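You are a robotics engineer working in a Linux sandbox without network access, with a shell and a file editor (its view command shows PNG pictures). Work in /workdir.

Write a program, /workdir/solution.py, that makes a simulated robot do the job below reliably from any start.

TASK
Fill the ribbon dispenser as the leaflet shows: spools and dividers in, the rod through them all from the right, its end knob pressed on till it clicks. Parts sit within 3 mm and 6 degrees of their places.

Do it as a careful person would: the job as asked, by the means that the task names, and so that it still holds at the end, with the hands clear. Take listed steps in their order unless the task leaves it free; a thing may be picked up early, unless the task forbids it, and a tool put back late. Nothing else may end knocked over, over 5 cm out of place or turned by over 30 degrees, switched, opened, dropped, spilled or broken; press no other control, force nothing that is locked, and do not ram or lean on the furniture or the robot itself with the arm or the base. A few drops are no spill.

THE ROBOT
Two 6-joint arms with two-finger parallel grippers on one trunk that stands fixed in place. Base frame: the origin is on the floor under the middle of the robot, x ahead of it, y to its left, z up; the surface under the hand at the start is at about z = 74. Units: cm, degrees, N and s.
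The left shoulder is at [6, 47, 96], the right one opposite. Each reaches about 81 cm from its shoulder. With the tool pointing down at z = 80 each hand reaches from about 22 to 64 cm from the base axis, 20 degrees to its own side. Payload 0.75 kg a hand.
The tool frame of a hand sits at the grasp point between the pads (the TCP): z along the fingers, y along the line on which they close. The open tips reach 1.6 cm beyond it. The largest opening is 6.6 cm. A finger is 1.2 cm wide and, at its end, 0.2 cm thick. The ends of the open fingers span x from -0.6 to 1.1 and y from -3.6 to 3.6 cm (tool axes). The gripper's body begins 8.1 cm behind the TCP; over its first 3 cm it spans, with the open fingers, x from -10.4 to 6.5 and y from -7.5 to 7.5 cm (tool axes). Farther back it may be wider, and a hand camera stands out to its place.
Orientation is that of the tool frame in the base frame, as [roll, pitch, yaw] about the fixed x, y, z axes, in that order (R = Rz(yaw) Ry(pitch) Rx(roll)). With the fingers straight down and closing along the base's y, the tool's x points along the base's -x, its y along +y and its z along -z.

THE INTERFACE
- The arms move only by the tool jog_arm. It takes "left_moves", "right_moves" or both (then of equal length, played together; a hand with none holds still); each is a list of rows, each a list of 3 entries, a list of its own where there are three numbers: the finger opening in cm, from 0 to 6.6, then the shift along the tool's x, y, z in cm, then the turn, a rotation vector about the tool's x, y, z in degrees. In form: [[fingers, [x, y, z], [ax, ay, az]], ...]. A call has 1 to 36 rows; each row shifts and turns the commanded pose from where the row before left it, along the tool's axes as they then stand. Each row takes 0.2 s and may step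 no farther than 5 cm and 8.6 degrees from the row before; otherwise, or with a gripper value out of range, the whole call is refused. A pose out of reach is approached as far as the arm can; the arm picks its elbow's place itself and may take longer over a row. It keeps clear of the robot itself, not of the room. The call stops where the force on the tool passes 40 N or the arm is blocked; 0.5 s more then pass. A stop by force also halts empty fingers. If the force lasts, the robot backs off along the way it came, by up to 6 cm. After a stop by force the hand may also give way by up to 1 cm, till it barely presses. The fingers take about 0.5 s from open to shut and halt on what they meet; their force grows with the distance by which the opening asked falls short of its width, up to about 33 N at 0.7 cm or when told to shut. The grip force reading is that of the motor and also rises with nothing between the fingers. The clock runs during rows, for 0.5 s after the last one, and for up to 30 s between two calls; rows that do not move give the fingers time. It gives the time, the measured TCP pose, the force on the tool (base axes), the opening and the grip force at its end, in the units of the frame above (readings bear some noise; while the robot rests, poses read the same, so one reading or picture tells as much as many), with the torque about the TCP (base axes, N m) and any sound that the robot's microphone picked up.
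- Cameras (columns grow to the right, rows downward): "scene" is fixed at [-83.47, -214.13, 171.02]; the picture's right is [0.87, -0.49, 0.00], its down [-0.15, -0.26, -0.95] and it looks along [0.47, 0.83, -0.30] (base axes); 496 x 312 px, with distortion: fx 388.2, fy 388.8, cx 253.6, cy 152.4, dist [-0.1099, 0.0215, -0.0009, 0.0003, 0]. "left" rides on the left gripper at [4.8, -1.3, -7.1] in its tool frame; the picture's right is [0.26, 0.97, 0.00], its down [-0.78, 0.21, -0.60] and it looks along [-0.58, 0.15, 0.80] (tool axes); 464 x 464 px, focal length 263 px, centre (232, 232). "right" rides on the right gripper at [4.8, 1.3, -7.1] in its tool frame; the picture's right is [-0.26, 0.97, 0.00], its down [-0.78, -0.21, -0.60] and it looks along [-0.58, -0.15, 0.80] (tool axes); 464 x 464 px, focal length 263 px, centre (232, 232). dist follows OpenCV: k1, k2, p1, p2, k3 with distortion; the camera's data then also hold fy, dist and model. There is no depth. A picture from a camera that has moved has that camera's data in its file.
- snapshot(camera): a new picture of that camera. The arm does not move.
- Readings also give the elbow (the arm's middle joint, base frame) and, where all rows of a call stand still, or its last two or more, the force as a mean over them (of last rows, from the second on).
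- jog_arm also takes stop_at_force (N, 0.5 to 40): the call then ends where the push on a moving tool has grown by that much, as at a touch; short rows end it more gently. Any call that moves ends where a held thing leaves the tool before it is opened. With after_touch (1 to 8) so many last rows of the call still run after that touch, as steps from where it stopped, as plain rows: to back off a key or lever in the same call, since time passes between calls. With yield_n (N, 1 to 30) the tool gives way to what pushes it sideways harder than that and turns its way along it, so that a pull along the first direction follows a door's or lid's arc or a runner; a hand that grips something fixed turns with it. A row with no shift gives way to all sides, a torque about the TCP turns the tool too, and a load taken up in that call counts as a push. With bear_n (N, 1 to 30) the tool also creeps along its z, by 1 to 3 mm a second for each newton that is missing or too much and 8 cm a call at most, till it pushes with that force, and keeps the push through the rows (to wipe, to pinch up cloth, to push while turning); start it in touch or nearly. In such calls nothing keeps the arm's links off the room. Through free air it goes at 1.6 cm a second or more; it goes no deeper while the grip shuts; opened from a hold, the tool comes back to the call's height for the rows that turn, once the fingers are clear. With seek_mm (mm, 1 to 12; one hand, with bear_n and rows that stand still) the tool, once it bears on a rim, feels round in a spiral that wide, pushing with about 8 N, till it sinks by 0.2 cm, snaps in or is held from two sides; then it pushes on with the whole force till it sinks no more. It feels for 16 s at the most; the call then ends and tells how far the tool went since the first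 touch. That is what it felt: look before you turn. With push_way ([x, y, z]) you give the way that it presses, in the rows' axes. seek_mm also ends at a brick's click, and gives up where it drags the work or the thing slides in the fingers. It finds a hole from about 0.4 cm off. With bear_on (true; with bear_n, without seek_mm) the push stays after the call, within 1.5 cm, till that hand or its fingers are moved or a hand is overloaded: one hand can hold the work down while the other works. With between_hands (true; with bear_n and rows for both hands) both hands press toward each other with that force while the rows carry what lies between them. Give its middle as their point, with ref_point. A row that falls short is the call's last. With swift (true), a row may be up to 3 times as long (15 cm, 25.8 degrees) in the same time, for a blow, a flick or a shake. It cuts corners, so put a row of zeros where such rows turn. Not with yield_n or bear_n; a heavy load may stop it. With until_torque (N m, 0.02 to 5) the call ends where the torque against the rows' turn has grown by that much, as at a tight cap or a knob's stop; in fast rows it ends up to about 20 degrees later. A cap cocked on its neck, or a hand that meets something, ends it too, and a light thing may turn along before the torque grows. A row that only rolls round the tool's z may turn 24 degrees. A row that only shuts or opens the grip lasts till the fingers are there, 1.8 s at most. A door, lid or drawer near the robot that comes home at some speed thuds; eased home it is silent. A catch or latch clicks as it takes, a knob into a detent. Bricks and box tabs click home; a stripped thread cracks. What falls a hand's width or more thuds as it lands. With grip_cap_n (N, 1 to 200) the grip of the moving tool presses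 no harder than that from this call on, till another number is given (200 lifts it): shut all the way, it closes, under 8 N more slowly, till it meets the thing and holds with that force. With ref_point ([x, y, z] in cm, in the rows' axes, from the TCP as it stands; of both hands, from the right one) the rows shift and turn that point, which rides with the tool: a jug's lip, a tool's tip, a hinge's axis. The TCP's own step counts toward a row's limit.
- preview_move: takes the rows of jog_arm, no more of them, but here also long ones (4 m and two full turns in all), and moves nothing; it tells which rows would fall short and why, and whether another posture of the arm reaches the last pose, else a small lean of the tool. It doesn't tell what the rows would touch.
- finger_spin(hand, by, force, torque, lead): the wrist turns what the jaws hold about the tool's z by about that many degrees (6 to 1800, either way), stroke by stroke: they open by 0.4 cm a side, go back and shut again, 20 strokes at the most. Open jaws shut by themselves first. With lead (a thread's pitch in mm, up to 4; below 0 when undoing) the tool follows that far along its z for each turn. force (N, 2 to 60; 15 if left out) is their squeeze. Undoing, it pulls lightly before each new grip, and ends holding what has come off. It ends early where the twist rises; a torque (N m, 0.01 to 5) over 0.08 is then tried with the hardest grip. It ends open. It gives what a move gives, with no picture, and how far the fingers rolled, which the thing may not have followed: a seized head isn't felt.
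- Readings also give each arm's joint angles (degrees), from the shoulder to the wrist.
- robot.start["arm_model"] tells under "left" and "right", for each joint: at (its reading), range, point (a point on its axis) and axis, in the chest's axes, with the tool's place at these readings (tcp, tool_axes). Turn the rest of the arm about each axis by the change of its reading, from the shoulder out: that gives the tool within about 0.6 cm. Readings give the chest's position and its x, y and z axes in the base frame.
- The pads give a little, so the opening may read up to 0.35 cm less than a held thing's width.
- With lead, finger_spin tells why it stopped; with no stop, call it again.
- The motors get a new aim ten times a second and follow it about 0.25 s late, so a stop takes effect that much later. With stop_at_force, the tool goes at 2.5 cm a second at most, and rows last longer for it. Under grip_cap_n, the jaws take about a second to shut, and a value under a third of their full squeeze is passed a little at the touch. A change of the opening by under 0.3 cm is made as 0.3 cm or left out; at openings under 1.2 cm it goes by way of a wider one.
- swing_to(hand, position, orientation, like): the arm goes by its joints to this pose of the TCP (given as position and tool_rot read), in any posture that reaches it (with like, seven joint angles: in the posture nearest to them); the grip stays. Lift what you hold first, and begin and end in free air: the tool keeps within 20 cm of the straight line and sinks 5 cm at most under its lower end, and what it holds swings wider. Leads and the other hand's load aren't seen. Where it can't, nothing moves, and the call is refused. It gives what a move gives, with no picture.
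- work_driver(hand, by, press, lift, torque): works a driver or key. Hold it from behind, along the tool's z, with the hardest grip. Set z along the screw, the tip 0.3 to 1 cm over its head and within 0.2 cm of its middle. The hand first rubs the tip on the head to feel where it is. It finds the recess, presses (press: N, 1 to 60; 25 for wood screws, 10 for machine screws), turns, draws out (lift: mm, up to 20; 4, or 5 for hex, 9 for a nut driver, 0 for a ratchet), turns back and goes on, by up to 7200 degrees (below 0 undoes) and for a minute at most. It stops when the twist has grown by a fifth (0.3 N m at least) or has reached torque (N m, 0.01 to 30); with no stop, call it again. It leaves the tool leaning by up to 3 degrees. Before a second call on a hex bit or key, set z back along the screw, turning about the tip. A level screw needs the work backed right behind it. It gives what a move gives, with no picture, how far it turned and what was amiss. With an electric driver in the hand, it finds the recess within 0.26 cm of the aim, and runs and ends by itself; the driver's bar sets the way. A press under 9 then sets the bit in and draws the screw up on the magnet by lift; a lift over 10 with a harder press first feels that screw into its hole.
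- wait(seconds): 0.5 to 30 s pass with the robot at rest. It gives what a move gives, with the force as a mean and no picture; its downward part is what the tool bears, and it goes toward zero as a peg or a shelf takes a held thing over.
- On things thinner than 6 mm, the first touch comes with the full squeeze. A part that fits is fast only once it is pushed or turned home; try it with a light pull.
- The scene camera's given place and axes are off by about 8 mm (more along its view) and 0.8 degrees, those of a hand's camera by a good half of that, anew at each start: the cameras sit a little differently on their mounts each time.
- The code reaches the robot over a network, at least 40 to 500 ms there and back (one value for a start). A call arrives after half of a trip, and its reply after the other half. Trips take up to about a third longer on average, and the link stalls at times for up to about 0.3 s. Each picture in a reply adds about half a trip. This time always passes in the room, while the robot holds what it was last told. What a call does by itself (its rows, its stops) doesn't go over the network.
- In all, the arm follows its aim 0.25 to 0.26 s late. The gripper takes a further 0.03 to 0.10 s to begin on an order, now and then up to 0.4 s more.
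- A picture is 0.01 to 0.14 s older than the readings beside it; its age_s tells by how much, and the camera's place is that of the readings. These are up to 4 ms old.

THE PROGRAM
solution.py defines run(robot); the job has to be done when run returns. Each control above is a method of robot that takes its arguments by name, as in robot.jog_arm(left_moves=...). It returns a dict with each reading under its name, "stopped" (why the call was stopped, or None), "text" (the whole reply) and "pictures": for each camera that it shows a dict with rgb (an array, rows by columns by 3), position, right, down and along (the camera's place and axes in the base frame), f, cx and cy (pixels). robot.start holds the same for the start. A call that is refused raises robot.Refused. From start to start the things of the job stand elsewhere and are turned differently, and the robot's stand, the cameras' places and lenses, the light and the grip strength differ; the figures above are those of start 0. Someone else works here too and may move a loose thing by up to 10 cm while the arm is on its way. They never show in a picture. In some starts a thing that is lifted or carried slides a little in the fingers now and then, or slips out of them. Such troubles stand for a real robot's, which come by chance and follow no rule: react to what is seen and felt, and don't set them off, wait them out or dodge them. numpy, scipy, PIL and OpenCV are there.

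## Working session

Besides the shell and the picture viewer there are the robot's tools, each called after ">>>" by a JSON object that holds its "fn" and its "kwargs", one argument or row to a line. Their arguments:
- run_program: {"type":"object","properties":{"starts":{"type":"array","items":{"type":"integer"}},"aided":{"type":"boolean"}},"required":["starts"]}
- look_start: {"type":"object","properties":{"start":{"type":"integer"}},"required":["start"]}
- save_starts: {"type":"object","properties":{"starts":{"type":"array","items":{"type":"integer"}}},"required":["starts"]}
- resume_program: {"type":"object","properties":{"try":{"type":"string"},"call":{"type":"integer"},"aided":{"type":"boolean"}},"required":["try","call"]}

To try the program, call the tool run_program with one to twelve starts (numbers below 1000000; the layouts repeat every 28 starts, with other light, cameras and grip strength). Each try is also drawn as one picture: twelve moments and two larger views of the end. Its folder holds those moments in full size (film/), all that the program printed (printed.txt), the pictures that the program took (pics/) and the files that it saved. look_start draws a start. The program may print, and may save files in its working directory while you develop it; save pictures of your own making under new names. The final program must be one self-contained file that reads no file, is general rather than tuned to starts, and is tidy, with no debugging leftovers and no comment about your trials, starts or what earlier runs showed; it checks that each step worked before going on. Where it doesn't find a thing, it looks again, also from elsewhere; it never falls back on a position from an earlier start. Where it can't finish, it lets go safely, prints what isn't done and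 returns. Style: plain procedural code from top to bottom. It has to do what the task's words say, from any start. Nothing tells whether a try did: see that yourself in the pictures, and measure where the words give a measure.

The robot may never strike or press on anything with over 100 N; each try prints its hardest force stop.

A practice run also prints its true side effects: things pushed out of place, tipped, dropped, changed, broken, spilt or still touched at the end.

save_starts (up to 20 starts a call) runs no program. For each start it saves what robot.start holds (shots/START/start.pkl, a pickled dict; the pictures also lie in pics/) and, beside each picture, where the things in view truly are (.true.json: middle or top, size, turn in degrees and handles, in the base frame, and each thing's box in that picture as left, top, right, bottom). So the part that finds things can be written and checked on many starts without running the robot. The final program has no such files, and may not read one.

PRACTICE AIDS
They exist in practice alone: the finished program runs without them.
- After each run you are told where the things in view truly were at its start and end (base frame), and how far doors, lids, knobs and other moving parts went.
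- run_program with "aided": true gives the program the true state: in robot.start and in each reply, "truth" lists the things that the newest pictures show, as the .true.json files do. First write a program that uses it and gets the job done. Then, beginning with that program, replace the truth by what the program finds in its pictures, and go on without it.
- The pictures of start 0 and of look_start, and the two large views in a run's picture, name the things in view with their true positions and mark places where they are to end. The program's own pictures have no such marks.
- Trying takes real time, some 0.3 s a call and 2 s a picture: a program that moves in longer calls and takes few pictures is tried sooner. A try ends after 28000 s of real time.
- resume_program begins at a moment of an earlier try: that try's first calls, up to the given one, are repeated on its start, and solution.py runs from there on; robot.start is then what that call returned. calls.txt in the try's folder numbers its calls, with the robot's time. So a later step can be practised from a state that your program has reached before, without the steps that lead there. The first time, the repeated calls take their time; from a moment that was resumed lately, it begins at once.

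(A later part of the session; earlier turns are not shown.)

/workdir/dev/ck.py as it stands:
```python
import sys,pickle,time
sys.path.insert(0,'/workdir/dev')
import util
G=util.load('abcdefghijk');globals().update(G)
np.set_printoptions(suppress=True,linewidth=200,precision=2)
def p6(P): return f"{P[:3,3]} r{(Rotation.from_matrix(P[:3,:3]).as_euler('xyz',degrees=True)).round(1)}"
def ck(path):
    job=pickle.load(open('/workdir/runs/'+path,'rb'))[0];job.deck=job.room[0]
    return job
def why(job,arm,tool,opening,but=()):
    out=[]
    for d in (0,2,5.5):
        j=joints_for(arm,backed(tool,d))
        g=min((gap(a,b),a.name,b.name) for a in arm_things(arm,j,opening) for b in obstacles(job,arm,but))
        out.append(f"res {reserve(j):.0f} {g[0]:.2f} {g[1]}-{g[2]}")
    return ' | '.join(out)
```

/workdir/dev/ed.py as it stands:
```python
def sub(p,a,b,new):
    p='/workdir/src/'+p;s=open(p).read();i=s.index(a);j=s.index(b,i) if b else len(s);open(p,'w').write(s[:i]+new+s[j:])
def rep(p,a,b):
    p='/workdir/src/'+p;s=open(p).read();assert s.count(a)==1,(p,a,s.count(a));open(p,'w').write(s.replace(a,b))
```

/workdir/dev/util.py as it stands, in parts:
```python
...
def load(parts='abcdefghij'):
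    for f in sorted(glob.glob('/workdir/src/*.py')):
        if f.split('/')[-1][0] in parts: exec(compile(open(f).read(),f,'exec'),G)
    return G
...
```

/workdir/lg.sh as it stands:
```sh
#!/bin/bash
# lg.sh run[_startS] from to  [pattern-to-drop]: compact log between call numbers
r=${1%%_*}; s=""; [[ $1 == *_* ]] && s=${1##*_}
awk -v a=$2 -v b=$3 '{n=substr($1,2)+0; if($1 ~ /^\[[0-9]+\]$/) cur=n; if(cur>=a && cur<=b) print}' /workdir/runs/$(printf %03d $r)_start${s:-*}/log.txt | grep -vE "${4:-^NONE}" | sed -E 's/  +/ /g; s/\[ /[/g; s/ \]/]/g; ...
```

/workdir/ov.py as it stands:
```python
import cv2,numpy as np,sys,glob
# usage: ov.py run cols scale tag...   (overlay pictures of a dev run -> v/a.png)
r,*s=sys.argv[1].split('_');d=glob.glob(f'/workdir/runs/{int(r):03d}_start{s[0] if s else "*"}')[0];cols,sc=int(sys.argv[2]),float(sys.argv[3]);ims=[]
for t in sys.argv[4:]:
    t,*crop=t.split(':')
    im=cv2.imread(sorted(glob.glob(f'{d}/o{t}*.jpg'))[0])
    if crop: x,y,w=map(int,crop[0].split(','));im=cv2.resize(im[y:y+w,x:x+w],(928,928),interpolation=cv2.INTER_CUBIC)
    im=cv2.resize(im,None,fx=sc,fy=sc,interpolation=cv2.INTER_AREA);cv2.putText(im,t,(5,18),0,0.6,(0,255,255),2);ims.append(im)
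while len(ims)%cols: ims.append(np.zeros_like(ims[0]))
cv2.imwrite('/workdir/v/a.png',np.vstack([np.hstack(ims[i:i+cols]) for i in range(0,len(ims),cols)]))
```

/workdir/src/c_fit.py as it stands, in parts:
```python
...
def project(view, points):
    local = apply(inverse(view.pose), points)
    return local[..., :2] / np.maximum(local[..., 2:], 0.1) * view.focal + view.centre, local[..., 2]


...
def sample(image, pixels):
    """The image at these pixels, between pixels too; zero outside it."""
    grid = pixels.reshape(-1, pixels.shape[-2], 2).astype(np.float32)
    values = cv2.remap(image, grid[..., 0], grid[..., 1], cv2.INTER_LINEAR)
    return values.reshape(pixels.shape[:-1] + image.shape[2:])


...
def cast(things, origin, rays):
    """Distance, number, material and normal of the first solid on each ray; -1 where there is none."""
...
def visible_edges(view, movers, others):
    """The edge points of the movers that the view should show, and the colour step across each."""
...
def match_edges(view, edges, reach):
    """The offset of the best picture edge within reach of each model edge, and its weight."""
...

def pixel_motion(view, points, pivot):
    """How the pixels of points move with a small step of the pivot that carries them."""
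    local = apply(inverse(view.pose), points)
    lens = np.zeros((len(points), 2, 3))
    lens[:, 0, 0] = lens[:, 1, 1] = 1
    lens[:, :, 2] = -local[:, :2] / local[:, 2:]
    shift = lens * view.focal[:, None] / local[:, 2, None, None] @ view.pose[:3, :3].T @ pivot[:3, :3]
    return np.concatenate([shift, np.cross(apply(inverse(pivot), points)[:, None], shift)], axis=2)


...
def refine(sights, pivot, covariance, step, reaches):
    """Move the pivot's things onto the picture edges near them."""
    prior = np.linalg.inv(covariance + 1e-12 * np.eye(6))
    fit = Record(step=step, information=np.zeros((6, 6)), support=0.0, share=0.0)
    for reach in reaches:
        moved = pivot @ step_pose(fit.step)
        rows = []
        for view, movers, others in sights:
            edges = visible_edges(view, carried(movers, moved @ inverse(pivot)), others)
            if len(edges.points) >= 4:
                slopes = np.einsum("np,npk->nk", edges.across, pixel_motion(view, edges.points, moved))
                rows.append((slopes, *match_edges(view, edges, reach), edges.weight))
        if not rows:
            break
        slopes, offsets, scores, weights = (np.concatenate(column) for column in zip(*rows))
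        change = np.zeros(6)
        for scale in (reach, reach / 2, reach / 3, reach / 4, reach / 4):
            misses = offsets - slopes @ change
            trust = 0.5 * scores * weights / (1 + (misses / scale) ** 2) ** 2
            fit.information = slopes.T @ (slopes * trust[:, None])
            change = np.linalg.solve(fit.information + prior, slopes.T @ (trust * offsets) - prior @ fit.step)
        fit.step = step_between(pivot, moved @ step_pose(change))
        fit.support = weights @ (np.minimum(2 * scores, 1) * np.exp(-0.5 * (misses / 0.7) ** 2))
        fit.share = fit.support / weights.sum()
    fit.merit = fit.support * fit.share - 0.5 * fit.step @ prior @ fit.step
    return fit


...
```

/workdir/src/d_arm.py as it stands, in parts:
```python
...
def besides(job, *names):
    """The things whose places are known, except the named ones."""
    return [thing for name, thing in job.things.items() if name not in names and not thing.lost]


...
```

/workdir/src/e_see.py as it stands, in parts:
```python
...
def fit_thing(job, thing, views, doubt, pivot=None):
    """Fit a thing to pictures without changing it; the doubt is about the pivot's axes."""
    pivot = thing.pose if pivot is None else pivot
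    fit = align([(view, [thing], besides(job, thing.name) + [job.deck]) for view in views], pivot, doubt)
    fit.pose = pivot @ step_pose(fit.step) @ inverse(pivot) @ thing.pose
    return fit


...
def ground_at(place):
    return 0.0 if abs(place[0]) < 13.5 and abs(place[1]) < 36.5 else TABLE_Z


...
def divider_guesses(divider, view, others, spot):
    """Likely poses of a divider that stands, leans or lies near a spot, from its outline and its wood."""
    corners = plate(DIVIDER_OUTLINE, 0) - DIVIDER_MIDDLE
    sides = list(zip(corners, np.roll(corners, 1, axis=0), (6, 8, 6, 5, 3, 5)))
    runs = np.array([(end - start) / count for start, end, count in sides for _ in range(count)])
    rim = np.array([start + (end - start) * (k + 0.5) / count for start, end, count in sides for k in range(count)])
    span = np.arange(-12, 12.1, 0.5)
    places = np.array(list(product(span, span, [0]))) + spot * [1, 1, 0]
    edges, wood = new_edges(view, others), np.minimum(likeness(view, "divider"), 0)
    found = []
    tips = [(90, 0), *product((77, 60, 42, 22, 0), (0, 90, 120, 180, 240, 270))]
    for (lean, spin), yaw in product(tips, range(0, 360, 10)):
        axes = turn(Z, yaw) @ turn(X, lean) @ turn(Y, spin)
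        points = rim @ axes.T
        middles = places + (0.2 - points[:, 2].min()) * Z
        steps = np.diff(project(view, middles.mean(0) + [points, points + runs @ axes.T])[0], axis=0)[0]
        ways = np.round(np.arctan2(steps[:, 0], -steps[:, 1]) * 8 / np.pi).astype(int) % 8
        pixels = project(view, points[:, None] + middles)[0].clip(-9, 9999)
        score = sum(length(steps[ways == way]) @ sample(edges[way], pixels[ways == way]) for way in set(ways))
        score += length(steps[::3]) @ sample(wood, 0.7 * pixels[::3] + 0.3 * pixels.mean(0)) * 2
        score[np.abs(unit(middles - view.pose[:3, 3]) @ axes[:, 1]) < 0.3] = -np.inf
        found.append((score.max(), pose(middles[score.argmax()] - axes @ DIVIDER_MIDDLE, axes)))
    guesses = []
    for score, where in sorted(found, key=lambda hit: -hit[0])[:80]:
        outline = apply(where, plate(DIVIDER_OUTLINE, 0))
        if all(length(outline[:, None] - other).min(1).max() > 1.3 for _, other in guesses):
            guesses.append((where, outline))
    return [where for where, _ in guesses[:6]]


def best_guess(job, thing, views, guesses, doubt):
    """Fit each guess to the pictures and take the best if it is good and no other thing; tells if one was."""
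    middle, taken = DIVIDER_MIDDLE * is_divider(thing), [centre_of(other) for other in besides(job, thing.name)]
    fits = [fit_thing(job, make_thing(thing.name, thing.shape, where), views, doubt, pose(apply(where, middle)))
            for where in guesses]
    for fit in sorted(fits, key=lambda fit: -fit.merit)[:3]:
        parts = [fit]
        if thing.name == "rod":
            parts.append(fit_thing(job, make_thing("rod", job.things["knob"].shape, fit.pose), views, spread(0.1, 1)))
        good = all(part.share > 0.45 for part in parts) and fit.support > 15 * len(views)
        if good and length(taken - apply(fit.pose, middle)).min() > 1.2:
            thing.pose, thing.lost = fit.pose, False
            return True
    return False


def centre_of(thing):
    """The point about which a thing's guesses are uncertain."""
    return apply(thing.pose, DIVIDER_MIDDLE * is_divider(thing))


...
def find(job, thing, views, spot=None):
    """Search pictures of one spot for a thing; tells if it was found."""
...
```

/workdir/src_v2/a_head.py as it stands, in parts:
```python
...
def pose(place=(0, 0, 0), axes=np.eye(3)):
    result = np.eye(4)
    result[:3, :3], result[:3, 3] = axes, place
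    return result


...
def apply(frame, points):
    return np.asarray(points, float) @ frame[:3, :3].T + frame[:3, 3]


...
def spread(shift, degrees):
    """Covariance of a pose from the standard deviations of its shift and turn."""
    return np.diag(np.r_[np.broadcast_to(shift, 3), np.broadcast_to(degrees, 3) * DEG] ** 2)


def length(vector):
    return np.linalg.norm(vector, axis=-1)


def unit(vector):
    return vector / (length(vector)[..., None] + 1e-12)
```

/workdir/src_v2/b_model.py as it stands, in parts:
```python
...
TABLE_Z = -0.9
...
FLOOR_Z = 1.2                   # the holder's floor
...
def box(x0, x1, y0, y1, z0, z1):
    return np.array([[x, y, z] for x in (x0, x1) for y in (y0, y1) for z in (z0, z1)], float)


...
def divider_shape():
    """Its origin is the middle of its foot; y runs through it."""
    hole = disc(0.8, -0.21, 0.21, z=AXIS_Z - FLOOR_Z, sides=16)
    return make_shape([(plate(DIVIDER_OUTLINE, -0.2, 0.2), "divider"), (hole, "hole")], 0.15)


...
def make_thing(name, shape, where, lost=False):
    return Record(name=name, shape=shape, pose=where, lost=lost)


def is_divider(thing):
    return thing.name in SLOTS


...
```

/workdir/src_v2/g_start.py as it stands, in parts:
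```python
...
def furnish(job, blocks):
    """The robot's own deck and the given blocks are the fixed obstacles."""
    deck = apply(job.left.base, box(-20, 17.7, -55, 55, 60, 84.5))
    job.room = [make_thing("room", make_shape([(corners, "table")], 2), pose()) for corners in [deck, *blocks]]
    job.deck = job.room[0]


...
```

```bash
cd /workdir && ls runs/02[2-8]*/find*.pkl | wc -l; cat > dev/q14.py <<'E'
# collect all candidate fits of the divider finder on dumped views
from ck import *
import glob
from multiprocessing import Pool
def one(p):
    job,name,views,spot,tr=pickle.load(open(p,'rb'))
    if name[:3]!='div' or not views: return None
    if not hasattr(job,'deck'): furnish(job,[box(-24, 58, -70, 57, -9, TABLE_Z), box(58, 70, -70, 57, 0, 70), box(-24, 58, 57, 70, 0, 70)])
    th=job.things[name];F=[]
    f0=G['fit_thing']
    def ft(*a):
        f=f0(*a);F.append(f);return f
    G['fit_thing']=ft
    r=find(job,th,views,spot);G['fit_thing']=f0
    return p,[(f.pose,f.share,f.support,f.merit) for f in F],tr,spot
if __name__=='__main__':
    ps=sorted(glob.glob('/workdir/runs/022*/find*.pkl')+glob.glob('/workdir/runs/028*/find*.pkl')+glob.glob('/workdir/runs/023*/find*.pkl'))
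    with Pool(2) as P: R=[r for r in P.imap(one,ps) if r]
    pickle.dump(R,open('/workdir/dev/q14.pkl','wb'));print(len(R))
E
cd dev && OMP_NUM_THREADS=1 OPENBLAS_NUM_THREADS=1 timeout 570 python3 q14.py
```

```text
183
```

```bash
cd /workdir/dev && (OMP_NUM_THREADS=1 OPENBLAS_NUM_THREADS=1 nohup python3 q14.py > q14.out 2>&1 &) ; cd /workdir; W=230 ./lg.sh 28_66 269 340 'rows w|look |locate holder' | cut -c1-200; W=200 ./lg.sh 28_66 135 160 'rows w|look |locate holder'
```

```text
[269] === checkpoint t269 call 269 real 527 cpu 115 sim 567.0
[269] Trouble: the divider 4 slipped out of the left hand [0.11 -4.36 4.78] r[0.7 7.2 1.1]
[270] move right miss [0.12 -0.02 0.26] 0.7 tip [-7.88 -30.02 16.26]
[272] move left miss [0.07 0.15 -0.48] 1.4 tip [-8.39 -4.88 20.6]
[274] move left miss [0.08 0.24 0.17] 0.7 tip [-9.48 7.83 16.48]
[275] best_guess divider 4 12 True [2.9 -3.84 4.2] r[85.1 76.5 -90.]
[275] find divider 4 True [2.9 -3.84 4.2] r[85.1 76.5 -90.]
[275] truth [([-1.3, -4.1, 5.9], 93.0, 23)]
[276] move left miss [-0.27 -0.04 -0.24] 0.9 tip [-6.27 -4.4 16.53]
[278] move left miss [0.14 0.08 0.02] 0.6 tip [-6.6 3.39 13.9]
[279] best_guess divider 4 1 False 
[279] best_guess divider 4 12 False 
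[279] find divider 4 False 
[279] truth [([-1.3, -4.1, 5.9], 93.0, 23)]
[280] move left miss [-0.32 -0.11 -0.23] 1.1 tip [-13.34 -0.73 20.85]
[282] move left miss [0.18 0.05 0.42] 0.7 tip [-13.93 12.04 16.73]
[283] best_guess divider 4 12 True [8.48 -11.13 3.98] r[119.7 -0.7 -91.]
[283] find divider 4 True [8.48 -11.13 3.98] r[119.7 -0.7 -91.]
[283] truth [([-1.3, -4.1, 5.9], 93.0, 23)]
[284] move left miss [-0.13 -0.16 -0.57] 1.1 tip [0.02 -10.1 14.13]
[286] move left miss [-0.08 0.26 -0.16] 0.6 tip [1.96 -3.78 13.17]
[287] best_guess divider 4 1 False 
[287] best_guess divider 4 12 False 
[287] find divider 4 False 
[287] truth [([-1.3, -4.1, 5.9], 93.0, 23)]
[288] move left miss [0.11 -0.31 0.51] 1.8 tip [-7.89 29.69 16.51]
[289] move right miss [-0.2 -0.18 -0.21] 0.6 tip [-9.21 -19.35 21.24]
[291] move right miss [0.09 0.2 0.36] 0.8 tip [-10.25 -31.76 17.02]
[292] best_guess divider 4 12 False 
[292] find divider 4 False 
[292] truth [([-1.3, -4.1, 5.9], 93.0, 23)]
[293] move right miss [0.12 -0.03 -0.12] 0.3 tip [-7.88 -30.03 15.88]
[294] move left miss [-0.08 -0.01 -0.6] 1.2 tip [6.9 7.36 20.48]
[296] move left miss [-0.14 0.2 0.22] 0.6 tip [5.75 20.18 16.53]
[297] best_guess divider 4 12 False 
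[297] find divider 4 False 
[297] truth [([-1.3, -4.1, 5.9], 93.0, 23)]
[298] move left miss [0.02 -0.11 0.02] 1.0 tip [-7.98 29.89 16.02]
[299] move right miss [0.05 -0.17 -0.34] 0.6 tip [9.04 -17.34 21.11]
[301] move right miss [-0.08 0.07 -0.08] 0.5 tip [7.58 -29.89 16.58]
[302] best_guess divider 4 12 False 
[302] find divider 4 False 
[302] truth [([-1.3, -4.1, 5.9], 93.0, 23)]
[303] move right miss [0.16 0.04 -0.03] 1.2 tip [-19.74 -13.45 22.67]
[305] move right miss [0.08 0.05 0.25] 1.2 tip [-17.85 -31.48 16.91]
[306] best_guess divider 4 12 True [-13.99 -17.42 3.07] r[-88.2 -73.6 178.5]
[306] find divider 4 True [-13.99 -17.42 3.07] r[-88.2 -73.6 178.5]
[306] truth [([-1.3, -4.1, 5.9], 93.0, 23)]
[307] move right miss [0.17 -0.15 0.01] 0.9 tip [-16.81 -20.54 16.7]
[309] move right miss [-0.08 0.02 0.15] 0.7 tip [-18.47 -29.72 17.06]
[310] best_guess divider 4 1 True [-13.99 -17.42 3.04] r[-88.4 -73.1 178.4]
[310] best_grips divider 4 1 right cost 4.82 w 2.12 o 2.8200000000000003 final False [-12.59 -18.47 4.01] r[-179.4 -43.1 179.5]
[312] move right miss [0.05 0.08 -0.33] 0.3 tip [-10.11 -18.37 6.75]
[313] locate divider 4 False share 0.18 sup 35 step [-0.42 0.19 0.34] [-0.06 -0.34 0.57] -> [-13.99 -17.42 3.04] r[-88.4 -73.1 178.4]
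[314] move right miss [-0.11 -0.05 -0.36] 0.6 tip [-10.27 -18.51 6.72]
[314] === checkpoint t314 call 314 real 804 cpu 253 sim 800.8
[314] Trouble: the divider 4 is not where it was 
[316] move right miss [-0.02 -0.23 0.07] 0.4 tip [-19.44 -20.1 22.76]
[318] move right miss [0. -0.03 0.25] 0.9 tip [-19.91 -32.57 19.41]
[319] best_guess divider 4 12 True [-10.98 -22.38 4.88] r[154. 57.7 72.8]
[319] find divider 4 True [-10.98 -22.38 4.88] r[154. 57.7 72.8]
[319] truth [([-1.3, -4.1, 5.9], 93.0, 23)]
[320] move right miss [0.07 -0.05 -0.3] 0.7 tip [-15.51 -25.08 15.72]
[322] move right miss [0.1 0.03 0.18] 0.4 tip [-15.39 -31.32 14.83]
[323] best_guess divider 4 1 False 
[323] best_guess divider 4 12 False 
[323] find divider 4 False 
[323] truth [([-1.3, -4.1, 5.9], 93.0, 23)]
[324] move right miss [-0.03 -0. -0.25] 0.6 tip [-19.93 -13.5 22.44]
[326] move right miss [0.1 0.25 0.34] 0.8 tip [-17.84 -31.28 17.]
[327] best_guess divider 4 12 True [-13.97 -22.1 3.16] r[91. -73.8 179.4]
[327] find divider 4 True [-13.97 -22.1 3.16] r[91. -73.8 179.4]
[327] truth [([-1.3, -4.1, 5.9], 93.0, 23)]
[328] move right miss [0.14 -0.1 -0.33] 0.7 tip [-16.86 -17.96 16.4]
[330] move right miss [0.32 -0.06 0.09] 0.8 tip [-17.19 -25.59 14.73]
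[331] best_guess divider 4 1 True [-14.03 -22.06 3.13] r[90.7 -72.9 179.3]
[331] best_grips divider 4 1 right cost 4.74 w 2.12 o 2.8200000000000003 final False [-12.55 -21. 3.68] r[-179.6 -57.9 179.6]
[333] move right miss [-0.07 0.29 -0.] 0.6 tip [-9.49 -20.7 6.02]
[334] locate divider 4 False share 0.21 sup 36 step [0.66 -1.44 -0.06] [0.04 0.55 0.16] -> [-14.03 -22.06 3.13] r[90.7 -72.9 179.3]
[335] move right miss [-0.02 0.07 0.04] 0.6 tip [-9.44 -20.92 6.07]
[335] === checkpoint t335 call 335 real 882 cpu 302 sim 894.3
[335] Trouble: the divider 4 is not where it was 
[337] move right miss [-0.07 -0.23 -0.13] 0.7 tip [-19.52 -17.54 22.56]
[339] move right miss [0.06 -0.17 0.15] 0.6 tip [-19.88 -30.16 19.31]
[340] best_guess divider 4 12 True [-11.2 -20.9 4.67] r[146.7 57.3 65.2]
[340] find divider 4 True [-11.2 -20.9 4.67] r[146.7 57.3 65.2]
[340] truth [([-1.3, -4.1, 5.9], 93.0, 23)]
[135] locate divider 2 True share 0.86 sup 116 step [0.01 -0.01 0.01] [-0.29 0.09 -0.05] -> [-8.34 -2.08 4.18] r[-0.3 1. 89.7]
[136] move left miss [0.16 0.01 0.02] 0.5 tip [-8.21 -1.07 9.58]
[139] move right miss [0.02 0.02 0.01] 0.4 tip [-8.47 -8.34 14.08]
[141] move right miss [-0.25 0.06 0.21] 0.4 tip [-2.77 -12.86 14.38]
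[142] move left miss [0.18 0.24 -0.1] 1.2 tip [-0.11 1.85 10.09] load [0.1 1.87 4.64] r[0.1 7.3 1.]
[144] locate divider 2 True share 0.75 sup 162 step [-0.02 0.01 0.1] [0.09 0.93 -0.09] -> [0.17 1.82 4.53] r[0.1 8.2 0.9]
[145] move left miss [0.27 0.18 0.05] 0.9 tip [-0.11 1.78 9.59] load [0.14 1.79 4.08] r[0. 7.8 0.9]
[146] move left miss [0.1 0.12 -0.07] 0.4 tip [-0.27 1.73 9.47] load [-0.03 1.76 3.96] r[0.3 7.8 0.3]
[147] move left miss [0.09 0.12 -0.07] 0.4 tip [-0.28 1.73 9.47] load [-0.04 1.76 3.96] r[0.3 7.8 0.3]
[148] move left miss [0.08 0.12 -0.06] 0.4 tip [-0.29 1.73 9.48] load [-0.05 1.76 3.97] r[0.3 7.8 0.3]
[149] move left miss [0.06 0.1 -0.09] 0.4 tip [-0.31 1.71 9.45] load [-0.08 1.75 3.94] r[0.4 8. 0.1]
[150] move left miss [0.06 0.01 -0.02] 0.1 tip [-0.31 1.61 9.52] load [-0.08 1.63 4.01] r[0.1 7.9 -0.]
[152] locate divider 2 True share 0.74 sup 164 step [0.01 -0. 0.01] [0.04 0.06 -0.] -> [-0.07 1.6 3.97] r[0. 8. -0.1]
[153] move left miss [0.25 -0.09 0.5] 0.9 tip [-0.11 1.52 8.3] load [0.2 1.5 2.79] r[-0.2 7.1 0.]
[155] locate divider 2 True share 0.73 sup 151 step [-0.01 -0. -0.01] [-0.35 -0.15 -0.03] -> [0.18 1.54 2.74] r[-0. 7.1 0.4]
[156] move left miss [0.08 -0.15 -0.02] 0.4 tip [-0.05 1.38 9.99] load [0.29 1.36 4.49] r[-0.3 6.8 0.5]
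[156] === checkpoint t156 call 156 real 311 cpu 67 sim 328.2
[156] Trouble: the divider 2 does not go into its slot 
[157] move left miss [0.16 0.09 -0.15] 0.3 tip [-0.2 1.7 10.09] load [0.03 1.73 4.58] r[0.2 7.9 0.3]
[159] locate divider 2 True share 0.73 sup 157 step [-0.04 -0. 0.02] [0.32 -0.71 -0.1] -> [0.14 1.69 4.58] r[-0.1 7.2 0.]
[160] move left miss [0.12 0.02 0.11] 0.3 tip [-0.28 1.63 9.64] load [0.02 1.64 4.15] r[0.1 7.7 0.1]
```

```bash
cd /workdir/dev && sleep 560; cat q14.out
```

```text
(no output)
```

```bash
cd /workdir/dev && for i in $(seq 55); do [ -s q14.out ] && break; sleep 10; done; cat q14.out; ps aux | grep q14 | head
```

```text
138
agent     6763  0.0  0.0   4320  2632 ?        S    09:06   0:00 grep q14
```

```bash
cd /workdir/dev && cat > q15.py <<'E'
from ck import *
from multiprocessing import Pool
R=pickle.load(open('q14.pkl','rb'))
def feats(job,th,views):
    others=besides(job,th.name)+[job.deck];out=[]
    for v in views:
        e=visible_edges(v,[th],others)
        if len(e.points)<4: out.append((0,0,0,0,0));continue
        off,sc=match_edges(v,e,2);s=e.weight*np.minimum(2*sc,1)*np.exp(-0.5*(off/0.7)**2)
        k=visible_edges(v,others[:-1],[])
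        d=length(e.pixels[:,None]-k.pixels);par=np.abs(e.across@k.across.T)>0.85
        old=((d<3)&par).any(1) if len(k.pixels) else np.zeros(len(s),bool)
        # interior
        g=np.array([(x,0,z) for x in np.arange(-2.7,2.8,0.2) for z in np.arange(0.4,7.5,0.2) if np.hypot(x,z-2.7)>1.25 and abs(x)<2.7-max(0,z-4.4)*0.576])
        side=np.sign((v.pose[:3,3]-th.pose[:3,3])@th.pose[:3,1])
        P=apply(th.pose,g+0.2*side*Y);px=project(v,P)[0].clip(-9,9999)
        vis=(sample(v.free,px)>0)&(cast(others,v.pose[:3,3],unit(P-v.pose[:3,3]))[0]>length(P-v.pose[:3,3]))
        soft=cv2.GaussianBlur(v.features,(0,0),0.8);gr=np.sqrt((np.stack(np.gradient(soft,axis=(1,0)),-1)**2).sum((2,3))).astype(np.float32)
        gv=sample(gr,px)[vis]
        out.append((e.weight.sum(),s.sum(),s[~old].sum(),vis.sum(),(gv>0.025).sum()))
    return np.array(out,float)
def one(r):
    p,F,tr,spot=r
    job,name,views,spot,tr=pickle.load(open(p,'rb'))
    if not hasattr(job,'deck'): job.deck=job.room[0]
    rows=[]
    F=sorted(F,key=lambda f:-f[3])
    for i,(P,sh,sup,me) in enumerate(F):
        d=min([length(apply(P,3.9*Z)-t[0]) for t in tr]+[99])
        if i<2 or d<1.0 and not any(q[2]<1.0 for q in rows):
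            rows.append((p[14:-4],i,d,sh,sup,me,feats(job,make_thing(name,divider_shape(),P),views),min([length(t[0]-spot) for t in tr]+[99])))
    return rows
with Pool(2) as P: rows=[x for r in P.imap(one,R) for x in r]
pickle.dump(rows,open('q15.pkl','wb'))
E
OMP_NUM_THREADS=1 OPENBLAS_NUM_THREADS=1 python3 q15.py; cat > q16.py <<'E'
import pickle,numpy as np
rows=pickle.load(open('q15.pkl','rb'))
def f(r):
    a=r[6];t=a.sum(0)
    return f"{r[0][:3]}_{r[0][9:11]}_{r[0][-3:]} #{r[1]} d{r[2]:.1f} sh{r[3]:.2f} sup{r[4]:.0f} novel {t[2]/max(t[0],1):.2f} n{t[2]:.0f} minview {(a[:,1]/a[:,0].clip(1)).min():.2f} rough {t[4]/max(t[3],1):.2f} vis {t[3]:.0f}"
print('TRUE');seen=set()
for r in rows:
    if r[2]<1.0 and r[0] not in seen: seen.add(r[0]);print(f(r))
print('FALSE (share>.42)')
F=[r for r in rows if r[2]>2 and r[3]>0.42 and r[4]>30]
print(len(F))
F.sort(key=lambda r:-r[6].sum(0)[2]/r[6].sum(0)[0])
for r in F[:25]: print(f(r))
print('rough quantiles',np.percentile([r[6].sum(0)[4]/max(1,r[6].sum(0)[3]) for r in F],[0,5,10,25,50]).round(2))
print('missed',[(r[0][9:11],r[0][-3:],round(r[7])) for r in rows if r[1]==0 and r[7]<13 and r[0] not in seen])
E
python3 q16.py
```

```text
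TRUE
022_34_051 #0 d0.1 sh0.57 sup64 novel 0.52 n56 minview 0.54 rough 0.30 vis 1288
022_34_135 #0 d0.1 sh0.81 sup197 novel 0.73 n177 minview 0.72 rough 0.45 vis 1384
022_34_186 #0 d0.1 sh0.68 sup86 novel 0.58 n46 minview 0.51 rough 0.16 vis 748
022_34_208 #0 d0.1 sh0.69 sup103 novel 0.69 n98 minview 0.59 rough 0.28 vis 1384
022_39_051 #0 d0.1 sh0.70 sup128 novel 0.59 n104 minview 0.61 rough 0.10 vis 1384
022_39_135 #0 d0.1 sh0.83 sup195 novel 0.75 n177 minview 0.76 rough 0.41 vis 1384
022_39_199 #0 d0.1 sh0.79 sup113 novel 0.75 n104 minview 0.71 rough 0.07 vis 1384
022_53_038 #0 d0.3 sh0.48 sup68 novel 0.38 n54 minview 0.46 rough 0.35 vis 1303
022_53_060 #7 d1.0 sh0.31 sup21 novel 0.15 n10 minview 0.28 rough 0.47 vis 802
022_53_073 #6 d0.4 sh0.38 sup33 novel 0.32 n27 minview 0.29 rough 0.24 vis 1376
022_53_085 #1 d0.4 sh0.44 sup33 novel 0.38 n30 minview 0.35 rough 0.20 vis 1381
022_53_111 #1 d1.0 sh0.35 sup57 novel 0.34 n55 minview 0.35 rough 0.60 vis 1057
022_53_150 #0 d0.1 sh0.78 sup175 novel 0.74 n124 minview 0.66 rough 0.10 vis 1034
022_53_154 #1 d0.2 sh0.56 sup37 novel 0.53 n23 minview 0.44 rough 0.08 vis 441
022_54_053 #0 d0.1 sh0.65 sup93 novel 0.60 n59 minview 0.56 rough 0.12 vis 986
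022_54_057 #0 d0.2 sh0.51 sup86 novel 0.43 n40 minview 0.41 rough 0.12 vis 937
022_54_075 #0 d0.3 sh0.71 sup114 novel 0.66 n90 minview 0.44 rough 0.26 vis 910
022_54_160 #7 d0.6 sh0.15 sup21 novel 0.22 n14 minview 0.13 rough 0.43 vis 880
022_54_164 #0 d0.0 sh0.60 sup120 novel 0.59 n104 minview 0.57 rough 0.18 vis 989
022_54_168 #8 d0.9 sh0.15 sup16 novel 0.16 n9 minview 0.12 rough 0.16 vis 704
022_54_202 #0 d0.3 sh0.59 sup140 novel 0.52 n125 minview 0.50 rough 0.48 vis 1384
028_53_099 #0 d0.1 sh0.68 sup140 novel 0.62 n129 minview 0.61 rough 0.11 vis 1384
028_53_201 #0 d0.1 sh0.68 sup82 novel 0.67 n81 minview 0.65 rough 0.26 vis 944
028_54_036 #0 d0.4 sh0.39 sup56 novel 0.32 n47 minview 0.33 rough 0.22 vis 1384
028_54_046 #0 d0.1 sh0.60 sup101 novel 0.51 n86 minview 0.59 rough 0.33 vis 1384
028_54_119 #0 d0.3 sh0.54 sup66 novel 0.54 n61 minview 0.52 rough 0.36 vis 1306
028_54_123 #0 d0.1 sh0.45 sup92 novel 0.44 n92 minview 0.43 rough 0.20 vis 1320
028_54_133 #0 d0.1 sh0.84 sup106 novel 0.75 n95 minview 0.79 rough 0.32 vis 1284
028_54_206 #0 d0.1 sh0.80 sup136 novel 0.71 n121 minview 0.75 rough 0.49 vis 1185
028_54_291 #0 d0.1 sh0.61 sup59 novel 0.59 n57 minview 0.36 rough 0.12 vis 792
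028_58_050 #0 d0.1 sh0.72 sup144 novel 0.73 n134 minview 0.67 rough 0.22 vis 1384
028_58_186 #0 d0.1 sh0.71 sup122 novel 0.55 n95 minview 0.61 rough 0.27 vis 1384
028_58_275 #0 d0.1 sh0.52 sup125 novel 0.45 n106 minview 0.49 rough 0.34 vis 1384
028_61_050 #0 d0.0 sh0.64 sup106 novel 0.53 n86 minview 0.54 rough 0.12 vis 1384
028_61_217 #0 d0.3 sh0.65 sup137 novel 0.62 n133 minview 0.48 rough 0.72 vis 1384
028_66_050 #0 d0.0 sh0.72 sup165 novel 0.72 n164 minview 0.64 rough 0.19 vis 1384
028_66_191 #0 d0.2 sh0.78 sup123 novel 0.77 n123 minview 0.73 rough 0.30 vis 1384
028_67_125 #0 d0.1 sh0.65 sup85 novel 0.56 n70 minview 0.60 rough 0.30 vis 1384
028_80_100 #0 d0.1 sh0.65 sup119 novel 0.66 n121 minview 0.61 rough 0.74 vis 1375
028_82_035 #0 d0.6 sh0.56 sup62 novel 0.44 n47 minview 0.39 rough 0.32 vis 1341
028_82_049 #0 d0.1 sh0.69 sup108 novel 0.68 n106 minview 0.58 rough 0.35 vis 1384
028_82_177 #0 d0.1 sh0.68 sup152 novel 0.65 n147 minview 0.52 rough 0.55 vis 1384
FALSE (share>.42)
85
023_46_122 #0 d99.0 sh0.76 sup157 novel 0.72 n149 minview 0.75 rough 0.43 vis 1384
023_46_122 #1 d99.0 sh0.74 sup153 novel 0.67 n141 minview 0.63 rough 0.44 vis 1384
022_53_154 #0 d2.2 sh0.50 sup50 novel 0.48 n51 minview 0.24 rough 0.63 vis 695
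028_66_275 #1 d4.2 sh0.46 sup42 novel 0.38 n35 minview 0.19 rough 0.63 vis 611
028_66_340 #1 d22.3 sh0.46 sup80 novel 0.37 n64 minview 0.42 rough 0.76 vis 1384
028_66_399 #0 d23.8 sh0.50 sup70 novel 0.34 n48 minview 0.43 rough 0.81 vis 1293
028_66_374 #0 d20.9 sh0.46 sup75 novel 0.32 n56 minview 0.44 rough 0.75 vis 1384
028_66_319 #0 d23.6 sh0.46 sup74 novel 0.32 n50 minview 0.42 rough 0.82 vis 1319
028_66_361 #1 d23.5 sh0.47 sup82 novel 0.32 n54 minview 0.45 rough 0.82 vis 1332
028_66_306 #1 d22.3 sh0.43 sup78 novel 0.29 n52 minview 0.41 rough 0.78 vis 1384
028_66_399 #1 d22.1 sh0.45 sup68 novel 0.27 n43 minview 0.38 rough 0.78 vis 1384
022_39_317 #1 d31.3 sh0.61 sup59 novel 0.23 n23 minview 0.51 rough 1.00 vis 732
028_67_413 #0 d82.5 sh0.67 sup93 novel 0.22 n31 minview 0.46 rough 0.31 vis 1313
028_67_449 #0 d82.4 sh0.62 sup88 novel 0.22 n28 minview 0.50 rough 0.27 vis 1198
028_61_189 #0 d34.0 sh0.46 sup125 novel 0.21 n59 minview 0.33 rough 0.04 vis 1368
028_67_429 #1 d82.5 sh0.63 sup81 novel 0.21 n31 minview 0.61 rough 0.32 vis 1318
028_67_310 #0 d66.3 sh0.53 sup75 novel 0.21 n30 minview 0.27 rough 0.97 vis 903
028_61_185 #1 d34.9 sh0.46 sup48 novel 0.20 n21 minview 0.07 rough 0.64 vis 648
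028_67_310 #1 d68.6 sh0.47 sup75 novel 0.20 n33 minview 0.41 rough 0.40 vis 813
028_67_215 #0 d68.2 sh0.43 sup39 novel 0.18 n19 minview 0.32 rough 0.71 vis 1184
028_67_433 #0 d82.3 sh0.55 sup78 novel 0.18 n25 minview 0.36 rough 0.18 vis 582
028_66_403 #0 d25.5 sh0.70 sup125 novel 0.18 n32 minview 0.70 rough 1.00 vis 1384
028_61_173 #1 d32.0 sh0.50 sup92 novel 0.18 n32 minview 0.25 rough 0.63 vis 1384
028_67_449 #1 d83.0 sh0.47 sup108 novel 0.17 n40 minview 0.42 rough 0.28 vis 1330
028_67_298 #0 d68.1 sh0.48 sup51 novel 0.17 n17 minview 0.32 rough 0.98 vis 1032
rough quantiles [0.04 0.27 0.3  0.57 0.75]
missed [('34', '190', 0), ('54', '040', 13), ('66', '275', 5), ('66', '279', 2), ('66', '283', 7), ('66', '287', 10)]
```

```bash
cd /workdir && ls runs/028_start66/o3[01]*.jpg | tr '\n' ' '; python3 ov.py 28_66 3 0.5 304r 306r 310r 273l 275l 279l
```

```text
runs/028_start66/o300r.jpg runs/028_start66/o302r.jpg runs/028_start66/o304r.jpg runs/028_start66/o306r.jpg runs/028_start66/o308r.jpg runs/028_start66/o310r.jpg runs/028_start66/o313r.jpg runs/028_start66/o317r.jpg runs/028_start66/o319r.jpg 
```

View /workdir/v/a.png

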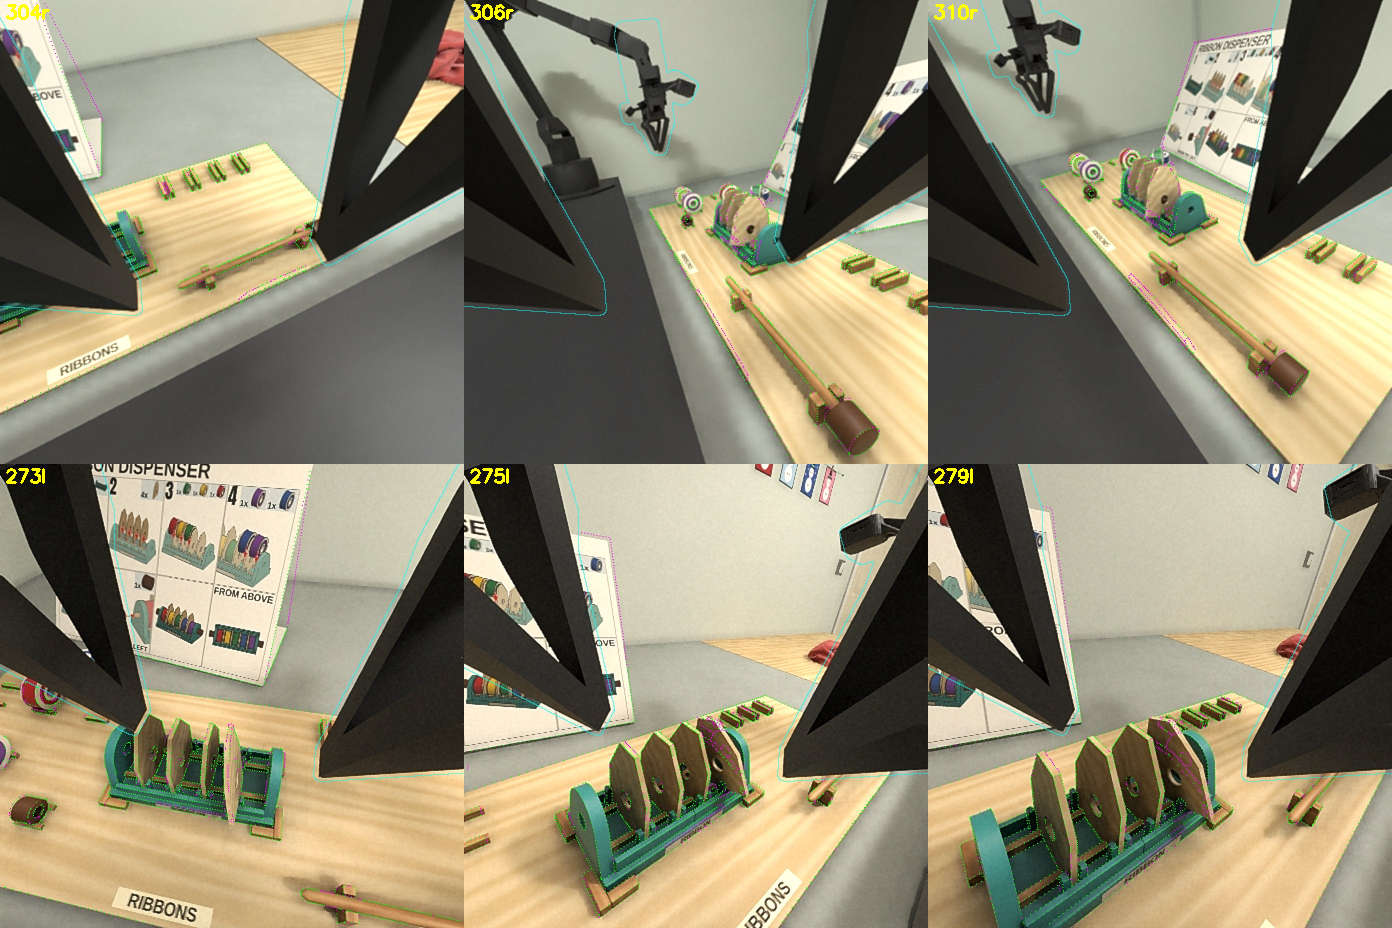

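```bash
cd /workdir/dev && cat > e1.py <<'E'
from ed import *
rep('e_see.py','''    places = np.array(list(product(span, span, [0]))) + spot * [1, 1, 0]
''','''    places = [(x, y, z) for x, y in product(spot[0] + span, spot[1] + span)
              for z in ((FLOOR_Z, 2.2) if abs(x) < 3.5 and abs(y) < 8 else (ground_at((x, y)),))]
''')
rep('e_see.py','''    tips = [(90, 0), *product((77, 60, 42, 22, 0), (0, 90, 120, 180, 240, 270))]
''','''    tips = [(90, 0), *product((77, 60, 42, 22), (0, 90, 120, 180, 240, 270)), *product([0], range(0, 360, 30))]
''')
rep('e_see.py','''        middles = places + (0.2 - points[:, 2].min()) * Z
''','''        middles = np.add(places, (0.2 - points[:, 2].min()) * Z)
''')
rep('e_see.py','''    edges, wood = new_edges''','''    places = np.array(places)
    edges, wood = new_edges''')
rep('e_see.py','np.add(places, (0.2 - points[:, 2].min()) * Z)','places + (0.2 - points[:, 2].min()) * Z')
sub('e_see.py','def best_guess(','def centre_of(','''def stands_out(job, divider, views):
    """Whether the pictures show a divider's face, and enough edges of it that no other thing explains."""
    others, new, total = besides(job, divider.name), 0, 0
    for view in views:
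        edges, known = visible_edges(view, [divider], others + [job.deck]), visible_edges(view, others, [])
        if len(edges.points) >= 4:
            offsets, scores = match_edges(view, edges, 2)
            old = (length(edges.pixels[:, None] - known.pixels) < 3) & (np.abs(edges.across @ known.across.T) > 0.85)
            new += edges.weight @ (agreement(scores, offsets) * ~old.any(1))
            total += edges.weight.sum()
    facing = max(abs(unit(view.pose[:3, 3] - centre_of(divider)) @ divider.pose[:3, 1]) for view in views)
    return new > 0.3 * total and facing > 0.25


def is_plausible(job, thing, views):
    """Whether a thing that fits the pictures is not part of another one."""
    if min(length(centre_of(other) - centre_of(thing)) for other in besides(job, thing.name)) < 1.2:
        return False
    if thing.name == "rod":
        head = make_thing("rod", job.things["knob"].shape, thing.pose)
        return fit_thing(job, head, views, spread(0.1, 1)).share > 0.45
    return not is_divider(thing) or stands_out(job, thing, views)


def best_guess(job, thing, views, guesses, doubt):
    """Fit each guess to the pictures and take the best that is good enough; tells if one was."""
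    guesses = [make_thing(thing.name, thing.shape, where) for where in guesses]
    fits = [fit_thing(job, guess, views, doubt, pose(centre_of(guess))) for guess in guesses]
    for fit in sorted(fits, key=lambda fit: -fit.merit)[:4]:
        good = fit.share > 0.45 and fit.support > 15 * len(views)
        if good and is_plausible(job, make_thing(thing.name, thing.shape, fit.pose), views):
            thing.pose, thing.lost = fit.pose, False
            return True
    return False


''')
rep('c_fit.py','''weights @ (np.minimum(2 * scores, 1) * np.exp(-0.5 * (misses / 0.7) ** 2))''','weights @ agreement(scores, misses)')
rep('c_fit.py','''def pixel_motion(''','''def agreement(scores, misses):
    """From 0 to 1, how well picture edges of these scores bear out model edges so many pixels away."""
    return np.minimum(2 * scores, 1) * np.exp(-0.5 * (misses / 0.7) ** 2)


def pixel_motion(''')
E
python3 e1.py; cd ..; python3 build.py; cd dev; OMP_NUM_THREADS=1 OPENBLAS_NUM_THREADS=1 timeout 550 python3 q7.py '/workdir/runs/028_start66/find[23]*.pkl' | cut -c1-200
```

```text
2115 lines
unused: ['run']
start66/find275 divider 4 True 20s sh 0.53 sup 107 mid [-1.56 -4.1   5.9 ] tilt 132 truth [([-1.3, -4.1, 5.9], 93.0, 23)] grip left 0.4 2.6
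start66/find279 divider 4 True 21s sh 0.81 sup 204 mid [-1.33 -4.15  5.94] tilt 22 truth [([-1.3, -4.1, 5.9], 93.0, 23)] grip left 0.4 1.5
start66/find283 divider 4 False 20s sh 0.59 sup 36 mid [  5.09 -11.09   2.05] tilt 120 truth [([-1.3, -4.1, 5.9], 93.0, 23)]
start66/find287 divider 4 True 22s sh 0.79 sup 180 mid [-1.29 -4.14  5.94] tilt 22 truth [([-1.3, -4.1, 5.9], 93.0, 23)] grip left 0.4 1.6
start66/find292 divider 4 False 18s sh 0.35 sup 57 mid [  7.78 -30.21   2.06] tilt 84 truth [([-1.3, -4.1, 5.9], 93.0, 23)]
start66/find297 divider 4 False 18s sh 0.32 sup 52 mid [ 9.88 19.77  2.59] tilt 82 truth [([-1.3, -4.1, 5.9], 93.0, 23)]
start66/find302 divider 4 False 18s sh 0.45 sup 89 mid [ 11.37 -30.34   2.82] tilt 112 truth [([-1.3, -4.1, 5.9], 93.0, 23)]
start66/find306 divider 4 False 16s sh 0.61 sup 90 mid [-13.98 -21.32   3.1 ] tilt 89 truth [([-1.3, -4.1, 5.9], 93.0, 23)]
start66/find319 divider 4 False 15s sh 0.48 sup 78 mid [-10.44 -23.83   3.07] tilt 88 truth [([-1.3, -4.1, 5.9], 93.0, 23)]
start66/find323 divider 4 False 17s sh 0.48 sup 112 mid [-11.7  -25.52   4.78] tilt 62 truth [([-1.3, -4.1, 5.9], 93.0, 23)]
start66/find327 divider 4 False 17s sh 0.59 sup 91 mid [-14.   -18.2    3.14] tilt 90 truth [([-1.3, -4.1, 5.9], 93.0, 23)]
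start66/find340 divider 4 False 17s sh 0.40 sup 90 mid [-12.53 -22.2    3.15] tilt 90 truth [([-1.3, -4.1, 5.9], 93.0, 23)]
start66/find344 divider 4 False 19s sh 0.33 sup 83 mid [-12.89 -22.8    2.68] tilt 88 truth [([-1.3, -4.1, 5.9], 93.0, 23)]
start66/find348 divider 4 False 17s sh 0.57 sup 94 mid [-13.99 -21.81   3.16] tilt 90 truth [([-1.3, -4.1, 5.9], 93.0, 23)]
start66/find361 divider 4 True 18s sh 0.58 sup 88 mid [-14.13 -22.18   3.16] tilt 90 truth [([-1.3, -4.1, 5.9], 93.0, 23)] grip right 0.4 2.3
start66/find374 divider 4 True 18s sh 0.45 sup 75 mid [-10.19 -21.45   2.96] tilt 119 truth [([-1.3, -4.1, 5.9], 93.0, 23)] grip right 0.4 2.3
start66/find378 divider 4 False 19s sh 0.41 sup 78 mid [-10.33 -24.31   2.85] tilt 91 truth [([-1.3, -4.1, 5.9], 93.0, 23)]
start66/find382 divider 4 False 18s sh 0.62 sup 95 mid [-14.   -18.77   3.09] tilt 90 truth [([-1.3, -4.1, 5.9], 93.0, 23)]
start66/find386 divider 4 False 20s sh 0.56 sup 105 mid [-14.1  -25.37   3.25] tilt 89 truth [([-1.3, -4.1, 5.9], 93.0, 23)]
start66/find399 divider 4 False 18s sh 0.45 sup 68 mid [-10.34 -24.07   3.21] tilt 88 truth [([-1.3, -4.1, 5.9], 93.0, 23)]
```

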